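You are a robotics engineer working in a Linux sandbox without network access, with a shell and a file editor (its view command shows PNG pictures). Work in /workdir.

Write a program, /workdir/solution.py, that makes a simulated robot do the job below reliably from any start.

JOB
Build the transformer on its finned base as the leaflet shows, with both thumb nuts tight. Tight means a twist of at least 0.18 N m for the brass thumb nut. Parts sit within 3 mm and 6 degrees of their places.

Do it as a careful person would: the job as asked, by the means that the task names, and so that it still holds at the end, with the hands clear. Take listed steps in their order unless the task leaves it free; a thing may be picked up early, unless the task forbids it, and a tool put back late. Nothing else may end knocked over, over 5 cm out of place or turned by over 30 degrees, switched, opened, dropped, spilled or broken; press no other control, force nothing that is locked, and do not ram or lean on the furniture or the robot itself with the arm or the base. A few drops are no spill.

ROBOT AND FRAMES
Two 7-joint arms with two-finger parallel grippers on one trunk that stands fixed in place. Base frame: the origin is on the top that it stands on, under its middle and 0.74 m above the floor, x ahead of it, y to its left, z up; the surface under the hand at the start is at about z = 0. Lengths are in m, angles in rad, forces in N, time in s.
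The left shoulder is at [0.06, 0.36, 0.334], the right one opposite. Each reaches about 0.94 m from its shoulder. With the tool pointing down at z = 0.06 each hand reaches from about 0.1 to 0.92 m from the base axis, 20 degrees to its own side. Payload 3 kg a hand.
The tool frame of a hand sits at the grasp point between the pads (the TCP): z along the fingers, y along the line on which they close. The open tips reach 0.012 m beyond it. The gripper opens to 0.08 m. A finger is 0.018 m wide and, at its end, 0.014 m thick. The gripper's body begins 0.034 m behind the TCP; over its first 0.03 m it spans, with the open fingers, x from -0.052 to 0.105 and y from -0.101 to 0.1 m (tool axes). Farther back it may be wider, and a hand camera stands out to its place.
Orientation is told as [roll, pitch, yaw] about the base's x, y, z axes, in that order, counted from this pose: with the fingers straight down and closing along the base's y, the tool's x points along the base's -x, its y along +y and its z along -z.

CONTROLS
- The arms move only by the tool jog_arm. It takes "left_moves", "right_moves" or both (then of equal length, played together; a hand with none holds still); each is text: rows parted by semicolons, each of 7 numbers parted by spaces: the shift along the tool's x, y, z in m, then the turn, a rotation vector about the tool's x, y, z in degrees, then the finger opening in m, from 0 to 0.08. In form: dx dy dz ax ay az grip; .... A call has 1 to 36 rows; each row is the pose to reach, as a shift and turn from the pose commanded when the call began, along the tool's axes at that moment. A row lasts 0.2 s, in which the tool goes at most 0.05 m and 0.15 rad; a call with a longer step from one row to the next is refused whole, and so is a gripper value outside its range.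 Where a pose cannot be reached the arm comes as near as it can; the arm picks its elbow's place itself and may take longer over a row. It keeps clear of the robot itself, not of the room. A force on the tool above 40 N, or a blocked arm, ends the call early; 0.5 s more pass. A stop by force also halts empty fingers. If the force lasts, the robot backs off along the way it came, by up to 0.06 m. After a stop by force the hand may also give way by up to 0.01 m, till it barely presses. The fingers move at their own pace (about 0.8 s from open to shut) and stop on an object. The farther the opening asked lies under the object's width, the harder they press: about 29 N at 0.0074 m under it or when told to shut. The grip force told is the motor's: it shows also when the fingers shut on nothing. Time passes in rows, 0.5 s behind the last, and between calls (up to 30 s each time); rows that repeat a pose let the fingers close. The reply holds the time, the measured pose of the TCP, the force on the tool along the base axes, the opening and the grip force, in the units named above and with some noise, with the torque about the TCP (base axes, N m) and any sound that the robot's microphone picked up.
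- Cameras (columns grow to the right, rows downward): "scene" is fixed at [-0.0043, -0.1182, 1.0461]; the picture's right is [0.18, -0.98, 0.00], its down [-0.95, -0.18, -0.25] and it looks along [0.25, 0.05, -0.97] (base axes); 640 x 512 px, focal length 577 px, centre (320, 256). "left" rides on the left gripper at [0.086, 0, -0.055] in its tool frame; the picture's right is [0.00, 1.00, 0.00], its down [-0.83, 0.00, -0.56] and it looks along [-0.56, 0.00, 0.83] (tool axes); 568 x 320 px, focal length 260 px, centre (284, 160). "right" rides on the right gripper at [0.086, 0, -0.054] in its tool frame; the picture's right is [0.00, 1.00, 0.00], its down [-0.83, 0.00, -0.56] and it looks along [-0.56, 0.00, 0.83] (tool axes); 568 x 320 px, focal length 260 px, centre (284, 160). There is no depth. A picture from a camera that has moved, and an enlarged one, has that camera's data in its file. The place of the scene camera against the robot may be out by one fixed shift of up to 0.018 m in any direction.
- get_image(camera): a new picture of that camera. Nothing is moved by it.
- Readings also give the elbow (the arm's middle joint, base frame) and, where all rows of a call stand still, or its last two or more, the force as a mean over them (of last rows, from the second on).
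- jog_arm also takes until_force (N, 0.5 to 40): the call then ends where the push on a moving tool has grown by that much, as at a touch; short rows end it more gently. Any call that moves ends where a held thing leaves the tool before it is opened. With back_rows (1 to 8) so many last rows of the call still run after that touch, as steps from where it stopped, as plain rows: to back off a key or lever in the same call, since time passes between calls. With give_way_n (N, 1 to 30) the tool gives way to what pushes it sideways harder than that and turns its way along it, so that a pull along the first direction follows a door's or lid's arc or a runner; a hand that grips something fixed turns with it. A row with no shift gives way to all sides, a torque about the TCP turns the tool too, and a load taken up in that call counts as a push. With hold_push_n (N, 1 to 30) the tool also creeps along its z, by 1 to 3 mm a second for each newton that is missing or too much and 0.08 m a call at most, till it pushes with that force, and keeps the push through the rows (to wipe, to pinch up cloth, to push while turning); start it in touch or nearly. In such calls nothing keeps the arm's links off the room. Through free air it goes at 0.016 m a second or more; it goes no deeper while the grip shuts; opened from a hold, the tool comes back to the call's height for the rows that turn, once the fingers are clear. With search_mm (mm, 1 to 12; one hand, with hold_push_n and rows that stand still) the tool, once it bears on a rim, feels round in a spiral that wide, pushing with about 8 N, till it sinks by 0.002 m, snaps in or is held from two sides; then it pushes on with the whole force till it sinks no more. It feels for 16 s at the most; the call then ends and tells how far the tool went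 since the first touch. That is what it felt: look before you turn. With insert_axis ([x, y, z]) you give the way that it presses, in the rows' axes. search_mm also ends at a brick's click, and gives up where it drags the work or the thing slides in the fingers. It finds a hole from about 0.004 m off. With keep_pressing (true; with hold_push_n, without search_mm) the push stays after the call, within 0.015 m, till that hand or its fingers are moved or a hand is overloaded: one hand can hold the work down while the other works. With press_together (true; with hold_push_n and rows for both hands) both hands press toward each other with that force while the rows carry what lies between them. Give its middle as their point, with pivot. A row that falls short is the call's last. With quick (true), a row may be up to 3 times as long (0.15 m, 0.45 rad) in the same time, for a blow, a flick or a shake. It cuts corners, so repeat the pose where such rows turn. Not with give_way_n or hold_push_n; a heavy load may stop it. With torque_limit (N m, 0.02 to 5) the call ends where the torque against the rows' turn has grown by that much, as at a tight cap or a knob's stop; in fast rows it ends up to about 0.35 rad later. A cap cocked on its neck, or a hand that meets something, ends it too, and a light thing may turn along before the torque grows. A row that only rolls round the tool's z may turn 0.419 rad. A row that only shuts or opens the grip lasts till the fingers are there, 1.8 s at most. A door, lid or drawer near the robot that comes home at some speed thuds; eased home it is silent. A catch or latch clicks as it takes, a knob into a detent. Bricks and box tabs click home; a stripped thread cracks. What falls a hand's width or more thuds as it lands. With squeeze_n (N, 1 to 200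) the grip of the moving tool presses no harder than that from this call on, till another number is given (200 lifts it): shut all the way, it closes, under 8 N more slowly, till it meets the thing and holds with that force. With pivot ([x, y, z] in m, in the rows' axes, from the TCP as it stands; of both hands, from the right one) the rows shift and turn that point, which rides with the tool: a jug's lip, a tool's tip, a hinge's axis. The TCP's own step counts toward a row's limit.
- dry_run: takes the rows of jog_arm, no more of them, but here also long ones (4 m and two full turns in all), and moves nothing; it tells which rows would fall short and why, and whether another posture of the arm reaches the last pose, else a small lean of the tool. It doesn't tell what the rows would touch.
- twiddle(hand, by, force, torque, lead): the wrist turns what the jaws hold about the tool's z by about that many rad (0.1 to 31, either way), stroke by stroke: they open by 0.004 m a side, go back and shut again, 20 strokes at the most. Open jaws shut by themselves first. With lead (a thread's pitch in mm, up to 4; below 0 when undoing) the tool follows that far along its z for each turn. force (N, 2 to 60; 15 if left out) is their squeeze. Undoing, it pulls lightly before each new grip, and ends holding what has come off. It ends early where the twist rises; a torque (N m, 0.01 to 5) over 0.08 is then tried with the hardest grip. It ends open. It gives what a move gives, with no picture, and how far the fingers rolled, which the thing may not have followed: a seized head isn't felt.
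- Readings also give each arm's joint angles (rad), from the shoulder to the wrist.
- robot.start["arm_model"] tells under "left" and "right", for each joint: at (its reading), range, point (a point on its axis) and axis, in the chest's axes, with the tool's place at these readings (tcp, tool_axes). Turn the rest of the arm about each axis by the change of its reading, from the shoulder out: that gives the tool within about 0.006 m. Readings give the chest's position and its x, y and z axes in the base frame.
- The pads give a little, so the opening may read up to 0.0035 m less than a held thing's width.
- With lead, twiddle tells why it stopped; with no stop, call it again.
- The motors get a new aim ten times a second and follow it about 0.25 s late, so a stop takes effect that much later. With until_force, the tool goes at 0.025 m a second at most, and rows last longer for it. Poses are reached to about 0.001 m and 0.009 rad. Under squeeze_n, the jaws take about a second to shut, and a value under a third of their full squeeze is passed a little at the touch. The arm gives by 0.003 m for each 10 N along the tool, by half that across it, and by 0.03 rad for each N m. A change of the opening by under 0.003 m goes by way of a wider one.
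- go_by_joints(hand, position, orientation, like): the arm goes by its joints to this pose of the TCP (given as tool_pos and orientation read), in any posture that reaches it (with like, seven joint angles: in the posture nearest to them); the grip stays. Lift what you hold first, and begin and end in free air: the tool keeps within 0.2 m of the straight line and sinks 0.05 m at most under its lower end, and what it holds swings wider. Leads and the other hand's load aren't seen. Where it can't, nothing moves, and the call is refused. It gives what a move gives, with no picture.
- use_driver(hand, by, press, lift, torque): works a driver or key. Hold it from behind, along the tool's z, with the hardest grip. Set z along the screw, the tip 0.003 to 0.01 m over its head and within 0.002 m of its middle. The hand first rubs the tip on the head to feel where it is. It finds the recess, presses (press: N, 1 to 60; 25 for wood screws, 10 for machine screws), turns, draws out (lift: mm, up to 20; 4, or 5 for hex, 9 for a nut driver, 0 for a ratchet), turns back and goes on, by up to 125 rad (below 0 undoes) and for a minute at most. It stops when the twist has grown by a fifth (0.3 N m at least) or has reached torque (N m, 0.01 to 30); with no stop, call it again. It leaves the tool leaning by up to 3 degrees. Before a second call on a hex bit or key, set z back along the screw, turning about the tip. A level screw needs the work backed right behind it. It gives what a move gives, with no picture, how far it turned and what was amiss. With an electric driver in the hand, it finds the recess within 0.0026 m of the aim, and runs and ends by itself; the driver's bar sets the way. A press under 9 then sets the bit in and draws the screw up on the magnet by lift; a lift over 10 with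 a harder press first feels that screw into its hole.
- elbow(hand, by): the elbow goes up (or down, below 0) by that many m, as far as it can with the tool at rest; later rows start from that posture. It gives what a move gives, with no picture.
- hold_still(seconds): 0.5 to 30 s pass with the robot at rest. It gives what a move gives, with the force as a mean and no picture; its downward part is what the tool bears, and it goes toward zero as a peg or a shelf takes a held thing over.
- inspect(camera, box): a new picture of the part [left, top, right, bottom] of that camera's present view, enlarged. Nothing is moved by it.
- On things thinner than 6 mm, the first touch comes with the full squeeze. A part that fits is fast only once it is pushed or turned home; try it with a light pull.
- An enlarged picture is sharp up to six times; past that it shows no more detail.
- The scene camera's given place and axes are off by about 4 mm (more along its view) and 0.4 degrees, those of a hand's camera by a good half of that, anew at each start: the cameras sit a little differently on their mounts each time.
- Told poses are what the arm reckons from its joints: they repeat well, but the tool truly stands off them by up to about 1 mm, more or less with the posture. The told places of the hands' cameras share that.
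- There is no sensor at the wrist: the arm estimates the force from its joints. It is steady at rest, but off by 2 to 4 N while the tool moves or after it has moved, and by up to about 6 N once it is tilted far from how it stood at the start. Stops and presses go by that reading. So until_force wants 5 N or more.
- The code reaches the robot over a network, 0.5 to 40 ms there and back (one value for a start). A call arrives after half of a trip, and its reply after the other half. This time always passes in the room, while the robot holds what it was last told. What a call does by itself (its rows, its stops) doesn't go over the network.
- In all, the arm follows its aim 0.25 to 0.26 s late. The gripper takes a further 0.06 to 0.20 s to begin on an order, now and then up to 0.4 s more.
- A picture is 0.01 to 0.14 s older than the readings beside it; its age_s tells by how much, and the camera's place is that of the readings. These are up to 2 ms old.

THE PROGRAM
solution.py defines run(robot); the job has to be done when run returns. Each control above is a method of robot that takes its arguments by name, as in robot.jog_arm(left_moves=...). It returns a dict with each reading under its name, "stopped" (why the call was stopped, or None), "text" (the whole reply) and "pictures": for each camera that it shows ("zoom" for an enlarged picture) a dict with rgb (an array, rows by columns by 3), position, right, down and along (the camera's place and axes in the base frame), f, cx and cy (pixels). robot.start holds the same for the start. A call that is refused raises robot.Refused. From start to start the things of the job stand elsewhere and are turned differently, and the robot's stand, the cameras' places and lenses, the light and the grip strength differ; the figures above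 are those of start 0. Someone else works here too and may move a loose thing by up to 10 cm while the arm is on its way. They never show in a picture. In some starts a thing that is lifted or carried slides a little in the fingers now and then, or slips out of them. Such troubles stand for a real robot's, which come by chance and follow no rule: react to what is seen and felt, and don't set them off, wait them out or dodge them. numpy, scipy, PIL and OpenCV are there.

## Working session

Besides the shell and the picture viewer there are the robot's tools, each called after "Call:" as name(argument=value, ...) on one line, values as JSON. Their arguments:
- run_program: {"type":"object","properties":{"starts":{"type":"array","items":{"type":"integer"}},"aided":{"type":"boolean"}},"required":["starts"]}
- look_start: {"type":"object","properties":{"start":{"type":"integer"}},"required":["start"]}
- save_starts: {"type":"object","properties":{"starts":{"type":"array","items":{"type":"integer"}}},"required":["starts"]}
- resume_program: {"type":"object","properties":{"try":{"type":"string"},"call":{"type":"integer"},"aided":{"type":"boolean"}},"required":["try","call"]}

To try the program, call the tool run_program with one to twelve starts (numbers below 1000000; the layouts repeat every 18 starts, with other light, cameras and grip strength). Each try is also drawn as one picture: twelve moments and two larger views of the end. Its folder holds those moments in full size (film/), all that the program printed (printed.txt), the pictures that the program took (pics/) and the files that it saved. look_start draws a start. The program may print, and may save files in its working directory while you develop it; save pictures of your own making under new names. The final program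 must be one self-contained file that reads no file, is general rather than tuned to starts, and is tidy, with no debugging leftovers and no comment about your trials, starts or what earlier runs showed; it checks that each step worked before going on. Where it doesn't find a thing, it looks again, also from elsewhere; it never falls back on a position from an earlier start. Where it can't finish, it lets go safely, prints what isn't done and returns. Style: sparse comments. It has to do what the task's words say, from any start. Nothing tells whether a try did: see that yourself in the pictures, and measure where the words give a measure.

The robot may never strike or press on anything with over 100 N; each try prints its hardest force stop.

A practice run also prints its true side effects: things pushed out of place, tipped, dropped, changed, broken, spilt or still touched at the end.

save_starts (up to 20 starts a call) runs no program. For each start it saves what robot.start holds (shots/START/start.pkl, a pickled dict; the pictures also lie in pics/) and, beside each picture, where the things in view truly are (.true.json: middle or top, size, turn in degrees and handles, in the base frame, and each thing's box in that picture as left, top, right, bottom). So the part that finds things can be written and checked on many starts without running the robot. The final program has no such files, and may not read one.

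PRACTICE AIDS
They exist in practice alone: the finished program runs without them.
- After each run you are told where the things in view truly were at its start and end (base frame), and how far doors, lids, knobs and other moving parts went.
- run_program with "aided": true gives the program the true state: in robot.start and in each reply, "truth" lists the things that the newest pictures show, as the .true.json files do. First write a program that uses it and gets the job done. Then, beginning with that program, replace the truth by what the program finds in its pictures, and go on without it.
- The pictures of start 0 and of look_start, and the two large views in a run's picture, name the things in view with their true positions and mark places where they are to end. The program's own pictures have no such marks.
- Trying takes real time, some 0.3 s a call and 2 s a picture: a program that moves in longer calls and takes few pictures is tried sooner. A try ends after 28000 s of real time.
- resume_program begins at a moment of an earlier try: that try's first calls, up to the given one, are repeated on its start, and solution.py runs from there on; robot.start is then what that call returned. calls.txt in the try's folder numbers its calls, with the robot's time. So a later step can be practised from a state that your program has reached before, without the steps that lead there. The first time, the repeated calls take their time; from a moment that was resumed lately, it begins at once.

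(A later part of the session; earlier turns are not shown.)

Call:
run_program(starts=[0,4,12,2,7,9], aided=true)

```text
start 0: the program ran to its end; ended at 724 s after 613 calls; force stops 0; side effects: none; picture: runs/032_start0/film.png
truly, at the start (base frame, m): transformer base middle [0.261, -0.126, 0.055], turned 179.0 degrees; ferrite core middle [0.247, 0.163, 0.016], turned 107.0 degrees; wound coil middle [0.262, 0.293, 0.009], turned -40.0 degrees; wound coil middle [0.245, -0.03, 0.014], turned -80.0 degrees; ferrite core middle [0.315, -0.271, 0.016], turned -103.0 degrees; clamp bar middle [0.217, -0.516, 0.005], turned 156.0 degrees; brass thumb nut middle [0.324, -0.415, 0.008], turned 144.0 degrees; brass thumb nut middle [0.104, -0.094, 0.008], turned 56.0 degrees; leaflet middle [0.515, -0.03, 0.133], turned -86.0 degrees
truly, at the end (base frame, m): transformer base middle [0.257, -0.124, 0.055], turned 163.0 degrees; ferrite core middle [0.256, -0.125, 0.042], turned 163.0 degrees; wound coil middle [0.257, -0.125, 0.044], turned 164.0 degrees; wound coil middle [0.256, -0.125, 0.066], turned 163.0 degrees; ferrite core middle [0.256, -0.125, 0.075], turned 163.0 degrees; clamp bar middle [0.257, -0.125, 0.096], turned -17.0 degrees; brass thumb nut middle [0.212, -0.11, 0.109], turned 107.0 degrees; brass thumb nut middle [0.302, -0.138, 0.109], turned 99.0 degrees

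start 4: the program ran to its end; ended at 613 s after 516 calls; force stops 0; side effects: none; picture: runs/032_start4/film.png
truly, at the start (base frame, m): transformer base middle [0.254, -0.136, 0.055], turned 161.0 degrees; ferrite core middle [0.412, 0.022, 0.016], turned 9.0 degrees; wound coil middle [0.21, 0.054, 0.009], turned -94.0 degrees; wound coil middle [0.311, 0.28, 0.014], turned -123.0 degrees; ferrite core middle [0.408, -0.134, 0.016], turned -78.0 degrees; clamp bar middle [0.488, -0.27, 0.005], turned -31.0 degrees; brass thumb nut middle [0.318, -0.366, 0.008], turned -19.0 degrees; brass thumb nut middle [0.409, -0.034, 0.008], turned -120.0 degrees; leaflet middle [0.589, 0.024, 0.133], turned -85.0 degrees
truly, at the end (base frame, m): transformer base middle [0.25, -0.132, 0.055], turned 119.0 degrees; ferrite core middle [0.25, -0.133, 0.042], turned -61.0 degrees; wound coil middle [0.25, -0.133, 0.044], turned 120.0 degrees; wound coil middle [0.25, -0.133, 0.066], turned 119.0 degrees; ferrite core middle [0.25, -0.133, 0.075], turned 119.0 degrees; clamp bar middle [0.251, -0.133, 0.096], turned 119.0 degrees; brass thumb nut middle [0.228, -0.091, 0.109], turned -155.0 degrees; brass thumb nut middle [0.273, -0.173, 0.109], turned 179.0 degrees

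start 12: the program ran to its end; ended at 757 s after 669 calls; force stops 0; side effects: none; picture: runs/032_start12/film.png
truly, at the start (base frame, m): transformer base middle [0.358, 0.022, 0.055], turned 97.0 degrees; ferrite core middle [0.252, -0.048, 0.016], turned -97.0 degrees; wound coil middle [0.299, 0.179, 0.009], turned -58.0 degrees; wound coil middle [0.244, 0.315, 0.014], turned -139.0 degrees; ferrite core middle [0.315, -0.182, 0.016], turned -116.0 degrees; clamp bar middle [0.303, -0.262, 0.005], turned -3.0 degrees; brass thumb nut middle [0.509, -0.195, 0.008], turned -13.0 degrees; brass thumb nut middle [0.356, -0.105, 0.008], turned -29.0 degrees; leaflet middle [0.568, 0.071, 0.133], turned -87.0 degrees
truly, at the end (base frame, m): transformer base middle [0.382, 0.017, 0.055], turned 80.0 degrees; ferrite core middle [0.382, 0.017, 0.042], turned 80.0 degrees; wound coil middle [0.382, 0.018, 0.045], turned 80.0 degrees; wound coil middle [0.382, 0.017, 0.067], turned 79.0 degrees; ferrite core middle [0.382, 0.017, 0.075], turned 78.0 degrees; clamp bar middle [0.382, 0.017, 0.096], turned -101.0 degrees; brass thumb nut middle [0.39, 0.064, 0.115], turned 111.0 degrees; brass thumb nut middle [0.374, -0.029, 0.109], turned 36.0 degrees; leaflet middle [0.568, 0.071, 0.133], turned -87.0 degrees
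second nut: the nut does not go down
second nut: it was not found
second nut: it was not found
second nut: it was not found
second nut: it was not found
second nut: it was not found
second nut: it was not found
second nut: it was not found
second nut: it was not found
second nut: it was not found
second nut: it was not found
second nut: it was not found
trouble second nut it took too many tries

start 2: the program ran to its end; ended at 712 s after 655 calls; force stops 0; side effects: none; picture: runs/032_start2/film.png
truly, at the start (base frame, m): 
truly, at the end (base frame, m): transformer base middle [0.365, 0.179, 0.055], turned 71.0 degrees; ferrite core middle [0.365, 0.179, 0.042], turned -109.0 degrees; wound coil middle [0.366, 0.18, 0.044], turned -109.0 degrees; wound coil middle [0.365, 0.18, 0.066], turned 72.0 degrees; ferrite core middle [0.365, 0.18, 0.075], turned -108.0 degrees; clamp bar middle [0.366, 0.179, 0.096], turned 71.0 degrees; brass thumb nut middle [0.38, 0.224, 0.109], turned 59.0 degrees; brass thumb nut middle [0.35, 0.135, 0.109], turned -177.0 degrees
upper core: the core is not where it was

start 7: the program ran to its end; ended at 242 s after 119 calls; force stops 0; side effects: none; picture: runs/032_start7/film.png
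truly, at the start (base frame, m): transformer base middle [0.192, 0.068, 0.055], turned -160.0 degrees; ferrite core middle [0.227, -0.058, 0.016], turned 4.0 degrees; wound coil middle [0.222, 0.236, 0.009], turned 144.0 degrees; wound coil middle [0.006, 0.099, 0.014], turned -123.0 degrees; ferrite core middle [0.141, -0.087, 0.016], turned -106.0 degrees; clamp bar middle [0.051, -0.164, 0.005], turned 103.0 degrees; brass thumb nut middle [0.425, -0.212, 0.008], turned -67.0 degrees; brass thumb nut middle [0.297, -0.455, 0.008], turned -110.0 degrees; leaflet middle [0.46, 0.043, 0.133], turned -97.0 degrees
truly, at the end (base frame, m): transformer base middle [0.192, 0.068, 0.055], turned -160.0 degrees; ferrite core middle [0.192, 0.069, 0.042], turned 20.0 degrees; wound coil middle [0.192, 0.069, 0.045], turned -160.0 degrees; wound coil middle [0.006, 0.099, 0.014], turned -123.0 degrees; ferrite core middle [0.141, -0.087, 0.016], turned -106.0 degrees; clamp bar middle [0.051, -0.164, 0.005], turned 103.0 degrees; brass thumb nut middle [0.425, -0.212, 0.008], turned -67.0 degrees; leaflet middle [0.46, 0.043, 0.133], turned -97.0 degrees
blue coil: no clear way for the right arm
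blue coil: no clear way for the right arm
blue coil: no clear way for the right arm
blue coil: no clear way for the right arm
blue coil: no clear way for the right arm
blue coil: no clear way for the right arm
blue coil: no clear way for the right arm
blue coil: no clear way for the right arm
blue coil: no clear way for the right arm
blue coil: no clear way for the right arm
blue coil: no clear way for the right arm
blue coil: no clear way for the right arm
trouble blue coil it took too many tries

start 9: the program ran to its end; ended at 287 s after 300 calls; force stops 2, the hardest at 48 N; side effects: tx nut1 is still touched; picture: runs/032_start9/film.png
truly, at the start (base frame, m): transformer base middle [0.192, -0.089, 0.055], turned 155.0 degrees; ferrite core middle [0.336, 0.029, 0.016], turned 64.0 degrees; wound coil middle [0.341, 0.124, 0.009], turned -38.0 degrees; wound coil middle [0.452, 0.344, 0.014], turned -74.0 degrees; ferrite core middle [0.32, -0.18, 0.016], turned -82.0 degrees; clamp bar middle [0.303, -0.266, 0.005], turned -159.0 degrees; brass thumb nut middle [0.423, -0.016, 0.008], turned -18.0 degrees; brass thumb nut middle [0.369, -0.056, 0.008], turned 134.0 degrees; leaflet middle [0.584, 0.025, 0.133], turned -98.0 degrees
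truly, at the end (base frame, m): transformer base middle [0.214, -0.119, 0.055], turned 153.0 degrees; ferrite core middle [0.213, -0.119, 0.042], turned 152.0 degrees; wound coil middle [0.213, -0.119, 0.045], turned -28.0 degrees; wound coil middle [0.213, -0.119, 0.067], turned -28.0 degrees; ferrite core middle [0.214, -0.12, 0.075], turned 152.0 degrees; clamp bar middle [0.214, -0.12, 0.096], turned 153.0 degrees; brass thumb nut middle [0.255, -0.141, 0.114], turned 91.0 degrees; brass thumb nut middle [0.254, -0.14, 0.15], turned 108.0 degrees; leaflet middle [0.584, 0.025, 0.133], turned -98.0 degrees
first nut: the base is not where it was
first nut: the left arm was stopped: stopped in row 8 (left hand): the held thing left the tool; the commanded pose is now the measured one
first nut: the left arm was stopped: stopped in row 2 (left hand): the force on the tool passed its limit at 48 N (the readings are from after the stop); the commanded pose is now the measured one
first nut: the left arm fell short
first nut: the left arm fell short
first nut: the left arm fell short
first nut: the left arm fell short
first nut: the left arm fell short
first nut: the left arm was stopped: stopped in row 2 (left hand): the force on the tool passed its limit at 46 N (the readings are from after the stop); the commanded pose is now the measured one
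first nut: the left arm fell short
first nut: the left arm fell short
first nut: the left arm fell short
trouble first nut it took too many tries
```

```bash
cd /workdir; cat my/t12.txt | cut -c1-250; cat my/t5.txt | cut -c1-400; grep "TWIST\|WRUNG\|TRUTH\|NUT\|>> run_down\|TEXT.*crack" runs/032_start0/dev.txt | cut -c1-220
```

```text
lower core 0 l3.3 0s
lower core 1 r1.6([252 -48 23|-0 -26 -50] -> [210 -62 20|-101 0 40] [204 -55 18|0 53 -50])l1.1([200 -50 17|0 -14 -50] -> [204 -54 5|-20 0 40] [202 -53 21|-0 56 -50])l3.3 4s
lower core 2 l1.3([252 -48 17|0 -14 130] -> [204 -54 5|20 -0 -140] [202 -53 21|-0 56 -50])l3.3 1s
lower core 3 l1.7([252 -48 55|0 -14 -140] -> [203 -103 8|0 14 130] [214 -117 29|-0 61 -50])l3.3 1s
yellow coil 0 r3.3 0s
yellow coil 1 r1.7([299 179 42|0 0 130] -> [203 153 13|29 -0 -50] [211 159 28|-0 61 40])r3.3 2s
yellow coil 2 l1.7([299 179 33|0 -34 -140] -> [201 151 3|0 9 -140] [209 157 14|-0 47 40])r3.3 1s
blue coil 0 r1.9([244 315 17|0 -14 130] -> [320 350 0|0 0 40] [320 350 17|0 -14 130])l2.8 3s
blue coil 1 r1.7([244 315 42|0 -26 130] -> [320 398 4|9 -0 175] [319 384 20|-0 56 -95])l2.7 2s
blue coil 2 l1.5([244 315 33|0 60 40] -> [321 350 1|0 3 -140] [329 357 15|0 -27 -140])l2.8 3s
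upper core 0 r1.6([252 -48 22|-0 -26 -50] -> [190 -38 13|79 0 40] [204 -55 18|0 53 -50])l0.9([200 -50 17|0 -14 -50] -> [196 -46 35|160 0 40] [202 -53 21|-0 56 -50])l3.3 4s
upper core 1 l3.3 0s
upper core 2 r1.5([249 -44 17|-0 -26 -50] -> [199 -49 34|174 0 40] [202 -52 23|-0 58 -50])l3.3 1s
upper core 3 r1.6([252 -48 55|0 0 40] -> [196 -95 43|-180 23 130] [213 -116 36|-0 67 -50])l3.3 1s
clamp bar 0 l3.3 0s
clamp bar 1 l0.2([303 -262 14|0 0 -140] -> [400 -354 34|128 0 175] [400 -348 34|-38 -0 -5])l3.3 1s
first nut 0 r2.4 1s
first nut 1 r1.0([505 -198 14|-0 -26 40] -> [479 -308 15|180 81 -95] [480 -305 20|-0 56 -95])l1.2([480 -295 16|0 -26 -95] -> [479 -298 1|0 14 -50] [479 -299 15|-0 50 130])l3.3 8s
first nut 2 r-0.3([512 -199 16|0 -26 130] -> [479 -298 1|14 -0 40] [479 -299 15|-0 50 130])l3.3 5s
first nut 3 r0.3([512 -199 14|0 -26 130] -> [480 -300 0|0 0 40] [481 -301 14|0 17 130])l3.3 7s
0 r3.1 l2.3 l3.3 l3.3 r1.4([217 -516 14|0 32 -24] -> [240 100 0|0 0 -159] [240 100 14|0 32 21])l2.4 l2.6 r2.3 5s
3 l1.0([205 408 22|-0 52 -6] -> [320 400 0|0 0 -6] [321 405 22|0 52 84])l2.7 FAIL(no way to take hold of it) r2.4 r2.4 FAIL(no way to take hold of it) r2.2 l2.1 26s
4 l2.9 l2.7 l2.7 l2.9 l1.3([488 -270 14|0 -26 -31] -> [280 100 0|0 0 104] [280 100 14|0 -26 104])l3.1 l3.3 l3.3 3s
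6 r3.0 r1.6([148 137 14|0 0 27] -> [360 350 0|0 0 117] [360 350 14|0 0 27])r3.0 r1.2([130 221 17|0 -26 112] -> [360 350 0|0 0 -23] [370 346 17|0 -26 157])r2.6 r2.3 l1.5([137 -158 14|0 -14 -93] -> [240 -150 0|0 0 132] [240 -150 14|-0 -14 -48])r2.4 r3.3 r3.0 21s
7 r3.3 r2.2 r1.0([12 108 17|0 -14 -123] -> [480 -350 0|0 0 -123] [486 -341 17|0 -14 -123])r3.3 r2.1 l0.5([52 -169 14|0 0 -77] -> [200 -100 0|0 0 -167] [205 -99 14|0 0 13])r2.5 r1.5([425 -212 14|0 -26 53] -> [200 -100 0|0 0 68] [200 -100 14|0 -26 -172])l2.9 r2.7 22s
8 l3.2 r3.3 r1.5([256 353 17|-0 -14 126] -> [520 -150 0|0 0 171] [520 -150 17|0 -14 -99])r3.3 r3.3 l0.7([184 17 14|0 43 84] -> [200 -100 0|0 0 -51] [200 -100 14|0 43 -51])l3.0 r3.3 l3.3 10s
9 l3.3 l3.3 l3.3 l3.3 l3.3 l3.3 l3.3 2s
10 l1.6([215 -171 23|0 -26 -173] -> [347 -240 20|-101 0 -128] [355 -246 18|0 53 142])r1.6([364 -253 17|0 -26 142] -> [320 -252 2|-6 0 7] [320 -253 23|-0 58 -83])l3.3 r3.3 r1.5([245 323 17|0 -26 -171] -> [280 200 0|0 0 -81] [285 201 17|0 -26 -171])r3.3 FAIL(no way to take hold of it) r2.8 r3.2 l0.8([178 -273 14|0 -26 -140] -> [280 -250 0|0 0 -80] [283 -254 14|0 -26 130])l3.1 45s
11 l2.9 r3.3 l2.4 l3.3 l2.6 l3.3 r2.2 6s
12 l3.3 r3.2 r1.9([244 315 17|0 -14 131] -> [320 250 0|0 0 -139] [320 250 17|0 -14 131])r3.3 l3.3 l3.3 l3.0 l2.4 6s
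13 r3.2 r3.3 l2.5 l3.3 l0.7([177 -218 14|0 -14 -155] -> [320 -250 0|0 0 -155] [364 -230 14|0 -14 -155])l3.3 l3.3 l3.3 8s
14 l3.2 l3.2 l2.7 l3.3 l2.4 l3.3 l2.6 2s
15 r1.6([115 124 22|0 0 -100] -> [360 200 0|0 0 -100] [359 195 22|0 0 -100])r3.3 r1.8([220 263 14|0 -14 139] -> [280 200 0|0 0 139] [280 200 14|0 -14 139])r3.3 l2.0([509 245 17|0 0 -60] -> [320 200 0|0 0 75] [315 201 17|0 0 -15])r3.3 l3.3 l3.3 l3.3 l1.1([181 -249 14|0 -14 -150] -> [320 -200 0|0 0 -90] [320 -200 14|0 -14 -150])l3.3 21s
16 r3.3 r3.3 l2.2 l3.0 l0.7([206 -216 14|-0 -26 -65] -> [320 -300 0|0 0 25] [320 -300 14|0 -26 -155])l3.1 r3.3 l3.0 6s
[243 295s] >> run_down left first nut  
[245 299s] NUT [0.1 -0.0 5.4|0.7 0.3 60.0]
[251 308s] NUT [0.0 -0.1 4.6|0.0 0.5 0.0]
[257 320s] NUT [0.1 -0.3 3.9|-0.0 0.6 -0.0]
[263 330s] NUT [0.2 -0.3 3.0|0.1 0.6 0.0]
[269 340s] NUT [0.1 -0.1 2.4|0.0 0.7 0.0]
[275 349s] NUT [0.1 -0.2 1.6|0.0 0.6 0.0]
[281 359s] NUT [0.1 -0.2 0.9|0.0 0.6 0.0]
[343 456s] >> run_down left second nut  
[345 459s] NUT [-0.4 -0.0 6.4|0.3 -0.1 60.0]
[351 469s] NUT [-0.2 -0.1 5.6|0.3 0.1 0.0]
[357 480s] NUT [-0.3 -0.1 4.8|0.3 0.1 0.0]
[363 490s] NUT [-0.2 -0.1 4.0|0.3 0.1 0.0]
[369 501s] NUT [-0.2 -0.1 3.2|0.3 0.1 0.0]
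[375 512s] NUT [-0.1 -0.1 2.6|0.3 0.2 0.0]
[381 522s] NUT [-0.3 -0.2 1.8|0.2 0.1 0.0]
[387 532s] NUT [-0.3 -0.1 1.1|0.2 0.2 0.0]
[393 542s] NUT [-0.2 -0.2 0.4|0.2 0.0 0.0]
[398 549s] TRUTH before base [ 257. -130.   55.] 172.0  bar [ 258. -130.   96.] -8.0  nut [ 211. -123.  109.] 128.0  nut [ 304. -136.  110.] 108.0
[415 561s] NUT [0.2 -0.0 -0.3|0.2 -0.6 -0.0]
[427 570s] TWIST [0.2  0.14 0.12 0.13 0.1  0.15 0.15 0.1  0.22] 0.1365628618982484 0.14129780857556287
[437 577s] TWIST [ 0.14  0.12  0.03 -0.02  0.08  0.13  0.26  0.26  0.23] 0.1365628618982484 0.11919783780243697
[447 583s] TWIST [0.2  0.13 0.18 0.21 0.28 0.37 0.35 0.29 0.24] 0.2534340240407189 0.114579129875768
[457 590s] TWIST [ 0.18  0.09  0.11  0.16  0.09  0.08 -0.    0.03  0.16] 0.2597637141649539 0.2044986575915374
[467 597s] TWIST [0.23 0.35 0.39 0.35 0.4  0.36 0.31 0.37 0.36] 0.3581836483200742 1.1998877715165943
[469 598s] TRUTH after base [ 257. -129.   55.] 171.0  bar [ 257. -130.   96.] -9.0  nut [ 211. -122.  109.] 115.0  nut [ 303. -137.  110.] 106.0
[469 598s] WRUNG 0.3581836483200742
[474 607s] NUT [0.2 0.1 1.0|0.1 0.5 0.0]
[476 610s] >> run_down left first nut  
[478 611s] NUT [0.0 -0.2 1.3|-0.2 0.6 -0.0]
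[484 622s] NUT [-0.2 -0.1 0.5|-0.2 0.3 -0.0]
[490 632s] NUT [-0.6 0.4 1.7|0.2 0.1 0.0]
[495 637s] TRUTH before base [ 257. -123.   55.] 164.0  bar [ 257. -124.   96.] -16.0  nut [ 211. -110.  109.] 108.0  nut [ 302. -136.  109.] 123.0
[512 648s] NUT [-0.1 0.0 -0.2|0.3 0.5 0.0]
[524 657s] TWIST [0.14 0.2  0.17 0.24 0.23 0.15 0.09 0.16 0.2 ] 0.18373763074326147 0.7547165372072209
[534 664s] TWIST [0.2  0.19 0.18 0.22 0.47 0.36 0.37 0.24 0.3 ] 0.29518127148817885 0.7694581393187961
[544 670s] TWIST [0.26 0.27 0.3  0.19 0.12 0.08 0.04 0.   0.03] 0.3251242547865758 0.8343520641582187
[546 672s] TRUTH after base [ 256. -124.   55.] 163.0  bar [ 257. -124.   96.] -16.0  nut [ 211. -110.  109.] 107.0  nut [ 301. -137.  109.] 100.0
[546 672s] WRUNG 0.3251242547865758
[549 676s] NUT [0.1 -0.3 0.5|0.2 0.0 0.0]
[551 679s] >> run_down left second nut  
[553 680s] NUT [0.1 -0.0 -0.4|-0.0 0.6 -0.0]
[554 680s] TRUTH before base [ 256. -124.   55.] 163.0  bar [ 257. -124.   96.] -16.0  nut [ 211. -110.  109.] 107.0  nut [ 301. -137.  109.] 100.0
[571 692s] NUT [0.0 -0.0 -0.4|-0.1 0.6 -0.0]
[583 702s] TWIST [0.26 0.25 0.17 0.27 0.22 0.1  0.13 0.18 0.15] 0.198903157124824 0.20414000254990336
[593 708s] TWIST [0.11 0.11 0.3  0.38 0.51 0.48 0.5  0.42 0.42] 0.3915071036389749 0.30689875889394547
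[603 715s] TWIST [0.27 0.22 0.21 0.12 0.18 0.21 0.17 0.19 0.16] 0.4115878603158496 0.3980136695100849
[605 717s] TRUTH after base [ 257. -124.   55.] 163.0  bar [ 257. -125.   96.] -17.0  nut [ 212. -110.  109.] 107.0  nut [ 302. -138.  109.] 99.0
[605 717s] WRUNG 0.4115878603158496
```

```bash
cd /workdir && for s in 4 2; do echo == $s; grep "TWIST\|WRUNG\|TRUTH\|NUT\|>> run_down\|TEXT.*crack" runs/032_start$s/dev.txt | cut -c1-200; done; for s in 0 4 12 2 7 9; do grep -m1 "set_grip<grab" runs/032_start$s/dev.txt | grep -o "ff [0-9.]*"; done
```

```text
== 4
[216 262s] >> run_down left first nut  
[218 265s] NUT [-0.0 0.2 5.2|-0.2 0.3 -0.0]
[224 276s] NUT [-0.1 0.2 4.6|-0.0 0.6 -0.0]
[230 286s] NUT [-0.1 0.2 3.9|-0.1 0.5 -0.0]
[236 297s] NUT [-0.1 0.1 3.0|-0.2 0.7 -0.0]
[242 308s] NUT [-0.1 0.2 2.4|-0.1 0.6 -0.0]
[248 319s] NUT [-0.1 0.2 1.6|-0.1 0.5 -0.0]
[254 330s] NUT [-0.0 0.2 0.8|-0.2 0.6 -0.0]
[285 369s] >> run_down left second nut  
[287 372s] NUT [-0.1 -0.1 5.4|-0.1 0.3 -0.0]
[293 382s] NUT [-0.2 -0.0 4.9|-0.0 0.3 -0.0]
[299 393s] NUT [-0.2 -0.1 4.1|-0.1 0.3 -0.0]
[305 404s] NUT [-0.3 -0.1 3.3|0.0 0.2 0.0]
[311 416s] NUT [-0.2 -0.1 2.5|-0.1 0.3 -0.0]
[317 427s] NUT [-0.2 -0.1 1.8|-0.1 0.2 -0.0]
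[323 437s] NUT [-0.3 -0.1 1.0|-0.1 0.3 -0.0]
[329 448s] NUT [-0.2 -0.1 0.2|-0.1 0.3 -0.0]
[334 456s] TRUTH before base [ 252. -138.   55.] 156.0  bar [ 253. -138.   96.] 156.0  nut [ 210. -119.  109.] -100.0  nut [ 295. -158.  110.] 93.0
[351 468s] NUT [-0.3 -0.2 0.9|-0.0 -0.4 0.0]
[363 477s] TWIST [0.05 0.25 0.19 0.21 0.28 0.37 0.34 0.38 0.37] 0.299941947992098 2.405788254366985
[373 484s] TWIST [0.28 0.29 0.29 0.29 0.44 0.25 0.27 0.44 0.41] 0.33720004670886483 7.517313694991328
[375 486s] TRUTH after base [ 250. -141.   55.] 150.0  bar [ 250. -142.   96.] 150.0  nut [ 209. -118.  109.] -123.0  nut [ 290. -165.  110.] 88.0
[375 486s] WRUNG 0.33720004670886483
[380 493s] NUT [0.1 0.3 0.9|0.1 0.4 0.0]
[382 496s] >> run_down left first nut  
[384 497s] NUT [0.2 -0.1 1.1|-0.3 0.3 -0.0]
[390 508s] NUT [-0.3 0.5 0.2|-0.3 0.5 -0.0]
[395 518s] TRUTH before base [ 250. -138.   55.] 145.0  bar [ 250. -139.   96.] 145.0  nut [ 211. -111.  109.] -128.0  nut [ 289. -165.  109.] -134.0
[412 530s] NUT [-0.2 -0.0 -0.4|0.3 -0.4 -0.0]
[424 539s] TWIST [0.14 0.15 0.21 0.23 0.16 0.01 0.14 0.14 0.16] 0.14988171724007857 0.31278840694949983
[434 546s] TWIST [0.26 0.23 0.25 0.46 0.55 0.31 0.25 0.24 0.07] 0.31779069896383555 0.024651708274981
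[444 552s] TWIST [0.17 0.19 0.1  0.12 0.36 0.42 0.27 0.49 0.58] 0.31779069896383555 2.105620695283137
[454 559s] TWIST [0.34 0.32 0.34 0.37 0.28 0.4  0.45 0.43 0.46] 0.38985915093234025 15.277536621575788
[456 560s] TRUTH after base [ 258. -129.   55.] 130.0  bar [ 258. -129.   96.] 130.0  nut [228. -93. 109.] -143.0  nut [ 288. -165.  109.] -170.0
[456 560s] WRUNG 0.38985915093234025
[460 567s] NUT [-0.1 -0.0 0.0|0.0 0.1 0.0]
[462 570s] >> run_down left second nut  
[464 572s] NUT [-0.2 -0.1 -0.2|-0.3 0.2 -0.0]
[469 578s] TRUTH before base [ 256. -129.   55.] 128.0  bar [ 256. -129.   96.] 128.0  nut [227. -92. 109.] -145.0  nut [ 285. -166.  109.] -172.0
[486 590s] NUT [-0.2 0.0 -0.2|0.3 0.3 0.0]
[498 598s] TWIST [ 0.09  0.2  -0.    0.24  0.23  0.39  0.52  0.26  0.15] 0.24486553475764547 3.547419226512854
[508 605s] TWIST [0.41 0.31 0.48 0.56 0.4  0.41 0.39 0.2  0.37] 0.391285473385903 9.165968455014802
[510 606s] TRUTH after base [ 250. -132.   55.] 119.0  bar [ 251. -133.   96.] 119.0  nut [228. -91. 109.] -155.0  nut [ 273. -173.  109.] 179.0
[510 606s] WRUNG 0.391285473385903
== 2
[278 330s] >> run_down left first nut  
[280 334s] NUT [-0.1 -0.1 5.8|-0.4 -0.6 150.0]
[286 344s] NUT [-0.2 0.1 5.0|0.7 0.4 0.0]
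[292 354s] NUT [0.0 0.0 4.2|0.9 0.6 0.0]
[298 365s] NUT [-0.2 0.0 3.5|0.8 0.5 0.0]
[304 375s] NUT [-0.2 -0.0 2.6|0.6 0.6 0.0]
[310 385s] NUT [-0.3 -0.0 1.7|0.5 0.5 0.0]
[316 396s] NUT [-0.2 -0.1 0.9|0.7 0.4 0.0]
[347 433s] >> run_down left second nut  
[349 437s] NUT [-0.1 -0.2 5.2|-0.1 -0.7 120.0]
[355 446s] NUT [-0.1 -0.1 4.4|0.7 0.2 0.0]
[361 456s] NUT [-0.1 -0.2 3.7|0.6 0.4 0.0]
[367 466s] NUT [-0.2 -0.1 3.1|0.6 0.3 0.0]
[373 475s] NUT [-0.0 -0.0 2.3|0.6 0.2 0.0]
[379 486s] NUT [-0.1 -0.1 1.3|0.9 0.2 0.0]
[385 496s] NUT [-0.1 -0.0 0.7|0.8 0.3 0.0]
[391 506s] NUT [-0.1 -0.1 -0.0|0.7 0.3 0.0]
[396 512s] TRUTH before base [365. 178.  55.] 78.0  bar [366. 179.  96.] 78.0  nut [375. 224. 109.] -161.0  nut [356. 132. 109.] -106.0
[413 524s] NUT [0.0 -0.3 0.1|-0.2 -0.3 0.0]
[425 532s] TWIST [-0.02  0.14  0.03  0.02 -0.07 -0.08 -0.1   0.03  0.04] 0.005366747945873098 0.00482682386473574
[435 539s] TWIST [ 0.02 -0.04  0.08  0.11  0.12  0.03  0.11 -0.03  0.06] 0.0625636739277818 0.2571151970788436
[445 545s] TWIST [-0.02  0.04  0.08  0.05  0.15  0.13  0.12  0.16  0.24] 0.12535731331610972 0.01832214942150757
[455 552s] TWIST [0.25 0.21 0.19 0.23 0.28 0.3  0.22 0.32 0.27] 0.2566077061411144 0.18915800796679608
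[465 558s] TWIST [0.17 0.13 0.1  0.14 0.12 0.1  0.16 0.07 0.11] 0.2566077061411144 0.4700903425036571
[475 565s] TWIST [0.12 0.12 0.06 0.16 0.16 0.14 0.01 0.02 0.13] 0.2566077061411144 0.282926045298891
[477 566s] TRUTH after base [365. 178.  55.] 78.0  bar [366. 179.  96.] 78.0  nut [375. 224. 109.] -161.0  nut [355. 132. 109.] -169.0
[477 566s] WRUNG 0.2566077061411144
[481 572s] NUT [-0.2 -0.0 -0.1|0.4 -0.3 -0.0]
[483 575s] >> run_down left first nut  
[485 577s] NUT [-0.2 0.1 0.9|0.5 0.3 0.0]
[491 588s] NUT [-0.3 0.3 1.7|-0.2 -0.6 0.0]
[496 594s] TRUTH before base [365. 179.  55.] 73.0  bar [366. 180.  96.] 73.0  nut [379. 224. 109.] 67.0  nut [351. 134. 109.] -174.0
[513 605s] NUT [0.0 0.2 -0.6|-0.3 -0.3 0.0]
[525 614s] TWIST [ 0.19  0.2   0.16  0.08  0.07  0.14  0.17  0.11 -0.01] 0.13793814486718106 0.09501039094662717
[535 620s] TWIST [ 0.04 -0.15 -0.   -0.    0.17  0.28  0.23  0.31  0.24] 0.13793814486718106 0.30750874264151495
[545 627s] TWIST [ 0.12  0.12  0.08  0.15  0.12  0.11 -0.02  0.11  0.12] 0.19170365431606146 0.4019261051176053
[555 633s] TWIST [ 0.01  0.04  0.11  0.05 -0.12 -0.15  0.12  0.19  0.22] 0.19170365431606146 0.3803278805444554
[565 640s] TWIST [ 0.24  0.15  0.19  0.12  0.06 -0.   -0.    0.03  0.09] 0.19170365431606146 0.501270980682486
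[567 641s] TRUTH after base [365. 179.  55.] 72.0  bar [366. 180.  96.] 72.0  nut [379. 224. 109.] 60.0  nut [351. 135. 109.] -175.0
[567 641s] WRUNG 0.19170365431606146
[570 646s] NUT [0.0 -0.1 0.2|0.3 -0.3 -0.0]
[572 649s] >> run_down left second nut  
[574 651s] NUT [-0.2 -0.1 -0.2|0.6 0.4 0.0]
[579 656s] TRUTH before base [365. 179.  55.] 72.0  bar [366. 180.  96.] 72.0  nut [379. 224. 109.] 60.0  nut [350. 135. 109.] -175.0
[596 667s] NUT [-0.1 0.0 -0.2|0.5 -0.2 -0.0]
[608 676s] TWIST [-0.   -0.06  0.18  0.3   0.32  0.2   0.12  0.11  0.08] 0.15205029058224662 0.2711381714338372
[618 682s] TWIST [-0.03 -0.02  0.16  0.14  0.19  0.2   0.12  0.13 -0.01] 0.15589719216130019 0.483843440557782
[628 689s] TWIST [-0.    0.09  0.25  0.26  0.24  0.3   0.3   0.36  0.28] 0.25604919947820864 0.5338787697777868
[638 695s] TWIST [0.19 0.25 0.14 0.12 0.01 0.14 0.14 0.06 0.06] 0.2685563725319227 0.4461427024524789
[648 702s] TWIST [0.06 0.19 0.2  0.24 0.18 0.23 0.18 0.26 0.23] 0.2685563725319227 0.5321839049906735
[650 703s] TRUTH after base [365. 179.  55.] 71.0  bar [366. 179.  96.] 71.0  nut [380. 224. 109.] 59.0  nut [350. 135. 109.] -177.0
[650 703s] WRUNG 0.2685563725319227
ff 29.0
ff 39.8
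ff 44.8
ff 23.5
ff 25.6
ff 24.2
```

```bash
cd /workdir && ls && wc -l src/*.py && cat mk.sh && cat src/g_job.py
```

```text
data
mk.sh
my
ov.sh
pics
runs
shots
solution.py
src
src_old1
start0
  223 src/a_kin.py
  273 src/b_vis.py
  230 src/c_mot.py
  141 src/d_find.py
  190 src/e_cell.py
  208 src/f_plan.py
  303 src/g_job.py
 1568 total
#!/bin/bash
cd /workdir; cat src/[a-z]_*.py "$@" > solution.py; python3 -m py_compile solution.py && python3 -c "import solution"; rm -rf dev.txt fits.pkl __pycache__


# ---------------------------------------------------------------- the job

TIGHT = 0.18
LOOSE_GAP, OVERRUN = 0.0006, 0.0004
# The pads slide on the knurl before the base turns on the table: lightly squeezed, they only bring the nut home.
FULL_SQUEEZE, RUNNING_SQUEEZE, TIGHTENING_SQUEEZE = 200, 15, 37
DESCENT = THREAD / (2 * PI)


def between_pads(shape, in_hand, G):
    """Where a part comes to lie when the pads close on it: squared up and in the middle."""
    x, _, z = apply(in_hand, shape.middle)
    T = inv(G)
    return shift(*([x, 0, z] - apply(T, shape.middle))) @ T


def plateau(readings, count=8):
    return np.convolve(readings, np.ones(count) / count, 'valid').max() if len(readings) >= count else 0.0


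class Builder:
    def __init__(self, robot):
        self.cell = Cell(robot)
        self.planner = Planner(self.cell)

    # ---- taking and laying down

    def pick(self, grasp):
        """Takes the thing up, unless it turns out to lie otherwise than planned."""
        cell, arm, thing, G = self.cell, grasp.arm, grasp.thing, grasp.G
        arm.go([back(thing.T @ G, d) for d in (grasp.run_up, grasp.run_up / 2, 0)])
        arm.grip = grasp.opening
        cell.observe(arm)
        if thing not in cell.things or not cell.identify(arm, thing):
            return False
        if hand_gap(thing.T @ G, grasp.opening, cell.obstacles(thing)) < 0:
            return False
        arm.move(back(thing.T @ G, .035))
        cell.refit(arm, thing)
        arm.move(back(thing.T @ G, .018), .01)
        arm.expect_free(arm.jog(thing.T @ G, .004, until_force=8))
        self.grab(arm, thing, G)
        cell.things.remove(thing)
        arm.expect_free(arm.jog(shift(z=.006) @ back(arm.T, grasp.run_up - .006), .02))
        self.check_load(arm)
        return True

    def grab(self, arm, thing, G):
        in_hand = inv(arm.T) @ thing.T
        arm.set_grip(0, squeeze_n=FULL_SQUEEZE)
        if not -.005 < arm.width - span(thing.shape, G) < .002:
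            raise Trouble(f'the {thing.shape.name} is not in the grip')
        arm.load, arm.in_hand = thing, between_pads(thing.shape, in_hand, G)

    def check_load(self, arm, view=None):
        """Measures how the held part sits between the pads."""
        shape = arm.load.shape
        if view is None:
            view = self.cell.look(arm, apply(arm.T @ arm.in_hand, shape.corners + SIGNS * .006))
        best = (None, 0)
        for slide, swing in ((0, 0), (.004, 0), (0, .15), (0, -.15), (.008, 0), (.004, .3), (.004, -.3)):
            guess = view.holder @ shift(z=slide) @ spin(y=swing) @ arm.in_hand
            stiffness = play(.002, (.05, .05, .001)) if shape.round else play(.002, (.008, .09, .008), arm.in_hand)
            T, share, _ = fit([view], shape, guess, stiffness, [(B, half + .001) for B, half in self.cell.screens()])
            if share > best[1]:
                best = (T, share)
            if best[1] > .7:
                break
        if best[1] < .5 or arm.width < .004:
            raise Trouble(f'the {shape.name} is not seen in the grip')
        arm.in_hand = inv(view.holder) @ best[0]

    def let_go(self, arm):
        arm.load = None
        arm.set_grip(arm.width + .014)

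    def lay_down(self, place):
        cell, arm, thing = self.cell, place.arm, place.arm.load
        T = place.thing.T @ place.G
        arm.go([shift(z=.012) @ back(T, d) for d in (place.run_up, place.run_up / 2)] + [T])
        self.check_load(arm)
        T = shift(z=.012) @ place.thing.T @ inv(arm.in_hand)
        arm.move(shift(z=max(0, .008 - headroom(T, arm.width))) @ T)
        depth = min(apply(arm.T @ arm.in_hand, thing.shape.points)[:, 2].min() + .002, headroom(arm.T, arm.width + .014))
        arm.jog(shift(z=-depth) @ arm.T, .002, until_force=6)
        thing.T = place.rest
        self.let_go(arm)
        cell.things.append(thing)
        arm.jog(shift(z=.01) @ back(arm.T, place.run_up), .02)
        cell.identify(arm, thing)

    # ---- seating

    def sight(self, arm, seat):
        """How far the held part's corners are from their seat, by one picture that shows both."""
        cell, corners = self.cell, arm.load.shape.corners
        view = cell.look(arm, np.vstack([apply(cell.base.T, BASE.corners * [1, 1, 0] + PLATE_TOP * UP),
                                         apply(arm.T @ arm.in_hand, corners)]))
        cell.refit(arm, cell.base, view)
        self.check_load(arm, view)
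        return apply(view.holder @ arm.in_hand, corners) - apply(cell.base.T @ seat, corners)

    def line_up(self, arm, seat, height):
        for attempt in range(4):
            arm.move(shift(z=height + .0025 * (3 - attempt)) @ self.cell.base.T @ seat @ inv(arm.in_hand), .015)
            if np.abs(self.sight(arm, seat)[:, :2]).max() < .0009:
                break

    def insert(self, arm, step):
        cell = self.cell
        seat = self.planner.best_seat(arm, step, arm.in_hand)[0]
        if seat is None:
            raise Trouble('the seat is out of reach with this grip')
        arm.go(self.planner.seat_path(step, seat, arm.in_hand))
        cell.observe(arm)
        if not cell.known(BASE):
            raise Trouble('the base has been moved')
        cell.refit(arm, cell.base, reach=.006)
        self.check_load(arm)
        for attempt in range(3):
            self.line_up(arm, seat, step.entry + .003)
            arm.jog(shift(z=step.entry - .006) @ cell.base.T @ seat @ inv(arm.in_hand), .002, until_force=6)
            arm.press(12, 4 + int(step.entry / .003), give_way_n=2)
            left = self.sight(arm, seat)[:, 2]
            _p('LEFT', left * 1e3)
            if left.max() < (step.entry - .0007 if step.shape is NUT else min(.002 + .002 * attempt, step.entry - .003)):
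                return shift(z=left.mean() * (step.shape is NUT)) @ seat
            arm.jog(shift(z=step.entry + .008 - left.min()) @ arm.T, .004)
        raise Trouble('it does not go in')

    def locate(self, arm, part, shifts=.003, turns=.05):
        """Where a part truly sits on the base, or None if it is not seen near its seat."""
        cell = self.cell
        view = cell.look(arm, cell.base.corners)
        cell.refit(arm, cell.base, view)
        T, share, _ = fit([view], part.shape, cell.base.T @ part.T, play(shifts, turns), cell.screens(part))
        return inv(cell.base.T) @ T if share > .55 else None

    def verify(self, arm, step, seat):
        part = Thing(step.shape, seat)
        self.cell.built.append(part)
        arm.move(shift(z=.05) @ arm.T, .02, .008)
        T = self.locate(arm, part)
        arm.jog(shift(z=max(0, STUD_TOP + .05 - arm.T[2, 3])) @ arm.T)
        _p('VERIFY', None if T is None else _show(inv(seat) @ T))
        if T is None or not same_pose(step.shape, T, seat, .004, .06):
            self.cell.built.remove(part)
            raise Trouble('it does not sit in its place')

    # ---- the nuts

    def roll_room(self, arm):
        return arm.roll_room(arm.q, self.cell.furniture(), arm.other.bulk())

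    def gauge(self, arm, step, nut, doubt=.0015):
        """Measures how high a nut stands on its stud."""
        T = self.locate(arm, nut, (.0003, .0003, doubt), (.01, .01, .001))
        if T is None:
            raise Trouble('the nut is not on its stud')
        height = T[2, 3] - step.seat[2, 3]
        _p('NUT', _show(inv(step.seat) @ T))
        nut.T = shift(z=height) @ step.seat
        return height

    def centre_on(self, arm, step, nut, above=0.0):
        point = apply(self.cell.base.T @ nut.T, step.grasp[:3, 3]) + above * UP
        return pose(turn(righting(-arm.T[:3, 2])) @ arm.T[:3, :3], point)

    def stroke(self, arm, nut, angle):
        arm.roll(angle, angle * DESCENT)
        nut.T = shift(z=-angle * DESCENT) @ nut.T
        self.let_go(arm)

    def run_down(self, arm, step, nut, gap):
        """Spins a nut down its stud till it stands so high above the bar; below zero, till the pads slide on it."""
        starts, turned, goal = [], 0.0, np.inf
        for _ in range(60):
            arm.roll(self.roll_room(arm)[0])
            height = self.gauge(arm, step, nut)
            if goal - turned > 2 * PI:
                starts.append(height + turned * DESCENT)
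                goal = (np.median(starts[-3:]) - gap) / DESCENT
            if goal - turned < .3:
                return
            arm.move(self.centre_on(arm, step, nut))
            arm.set_grip(0, squeeze_n=RUNNING_SQUEEZE)
            angle = min(self.roll_room(arm)[1], goal - turned)
            self.stroke(arm, nut, angle)
            turned += angle
            if goal - turned < .3:
                return
            if turned > 3 * step.entry / DESCENT:
                break
        raise Trouble('the nut does not go down')

    def wring(self, arm, step, nut):
        """Turns a nut that is home till the pads slide on it, and tells the twist that it took."""
        cell = self.cell
        behind, ahead = self.roll_room(arm)
        arm.roll(max(behind, min(0, ahead - 2.4)) + .3)
        idle = np.mean([arm.roll(-.02) for _ in range(15)])
        self.gauge(arm, step, nut)
        arm.move(self.centre_on(arm, step, nut))
        arm.set_grip(0, squeeze_n=TIGHTENING_SQUEEZE)
        stud, heading, readings = shift(*step.seat[:3, 3]), cell.heading, []
        for _ in range(min(8, int(self.roll_room(arm)[1] / .27))):
            readings += [arm.roll(.03, .00001) - idle for _ in range(9)]
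            cell.refit(arm, cell.base, changes=[stud @ spin(z=-a) @ inv(stud) for a in np.arange(0, .3, .04)])
            _p('TWIST', np.array(readings[-9:]), plateau(readings), np.degrees(np.arccos(min(1, heading @ cell.heading))))
            if plateau(readings[:-18]) >= TIGHT or heading @ cell.heading < np.cos(.12):
                break
        self.let_go(arm)
        return plateau(readings)

    def return_to(self, step, nut):
        """Brings an open hand round a nut that is on its stud."""
        in_hand = inv(step.grasp)
        options = {arm: self.planner.best_seat(arm, step, in_hand) for arm in self.cell.arms if arm.calibrated}
        arm = max(options, key=lambda arm: options[arm][1] * (1 + arm.busy))
        if options[arm][0] is None:
            raise Trouble('the nut is out of reach')
        arm.go(self.planner.seat_path(step, options[arm][0], in_hand))
        arm.grip = NUT.size[0] + .02
        self.gauge(arm, step, nut, .003)
        arm.move(self.centre_on(arm, step, nut, .02))
        arm.expect_free(arm.jog(self.centre_on(arm, step, nut), .004, until_force=8))
        return arm

    def withdraw(self, arm):
        arm.jog(shift(z=.05) @ arm.T, .02)

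    def tighten(self, arm, step, nut):
        for _ in range(3):
            self.run_down(arm, step, nut, -OVERRUN)
            twist = self.wring(arm, step, nut)
            _p('WRUNG', twist)
            if twist >= TIGHT:
                return
        raise Trouble(f'the twist came to only {twist:.2f} N m')

    # ---- the order of things

    def advance(self, step):
        """Does what is next for a step, and tells whether the step is then done."""
        cell = self.cell
        arm = next((arm for arm in cell.arms if arm.load), None)
        if arm is None:
            cell.survey((BASE, step.shape))
            if not cell.known(BASE) or not cell.known(step.shape):
                raise Trouble('it was not found')
            grasp, place = self.planner.plan(step)
            arm = grasp.arm
            if not arm.calibrated:
                cell.calibrate(arm)
                return False
            if not self.pick(grasp):
                return False
            if place is not None:
                self.lay_down(place)
                return False
        seat = self.insert(arm, step)
        if step.shape is NUT:
            nut = Thing(NUT, seat)
            cell.built.append(nut)
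            self.stroke(arm, nut, min(self.roll_room(arm)[1], 4))
            if step is STEPS[-1]:
                self.tighten(arm, step, nut)
            else:
                self.run_down(arm, step, nut, LOOSE_GAP)
            self.withdraw(arm)
            return True
        self.let_go(arm)
        self.verify(arm, step, seat)
        return True

    def recover(self):
        for arm in self.cell.arms:
            if arm.load and arm.width < .004:
                arm.load = None
            if arm.busy:
                if not arm.load:
                    arm.set_grip(max(arm.width + .012, .04))
                way = UP if arm.load else -arm.T[:3, 2]
                if arm.T[2, 3] < .15:
                    arm.jog(shift(*way * (.16 - arm.T[2, 3])) @ arm.T, .02)
                self.cell.observe(arm)

    def carry_out(self, step):
        for _ in range(12):
            try:
                if self.advance(step):
                    return
            except Trouble as trouble:
                print(f'{step.name}: {trouble}')
                self.recover()
        raise Trouble('it took too many tries')

    def start(self):
        arms = self.cell.arms
        arms[0].act('jog_arm', **{arm.side + '_moves': arm.rows(shift(z=.1) @ arm.T, .03) for arm in arms})
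        self.cell.survey()
```

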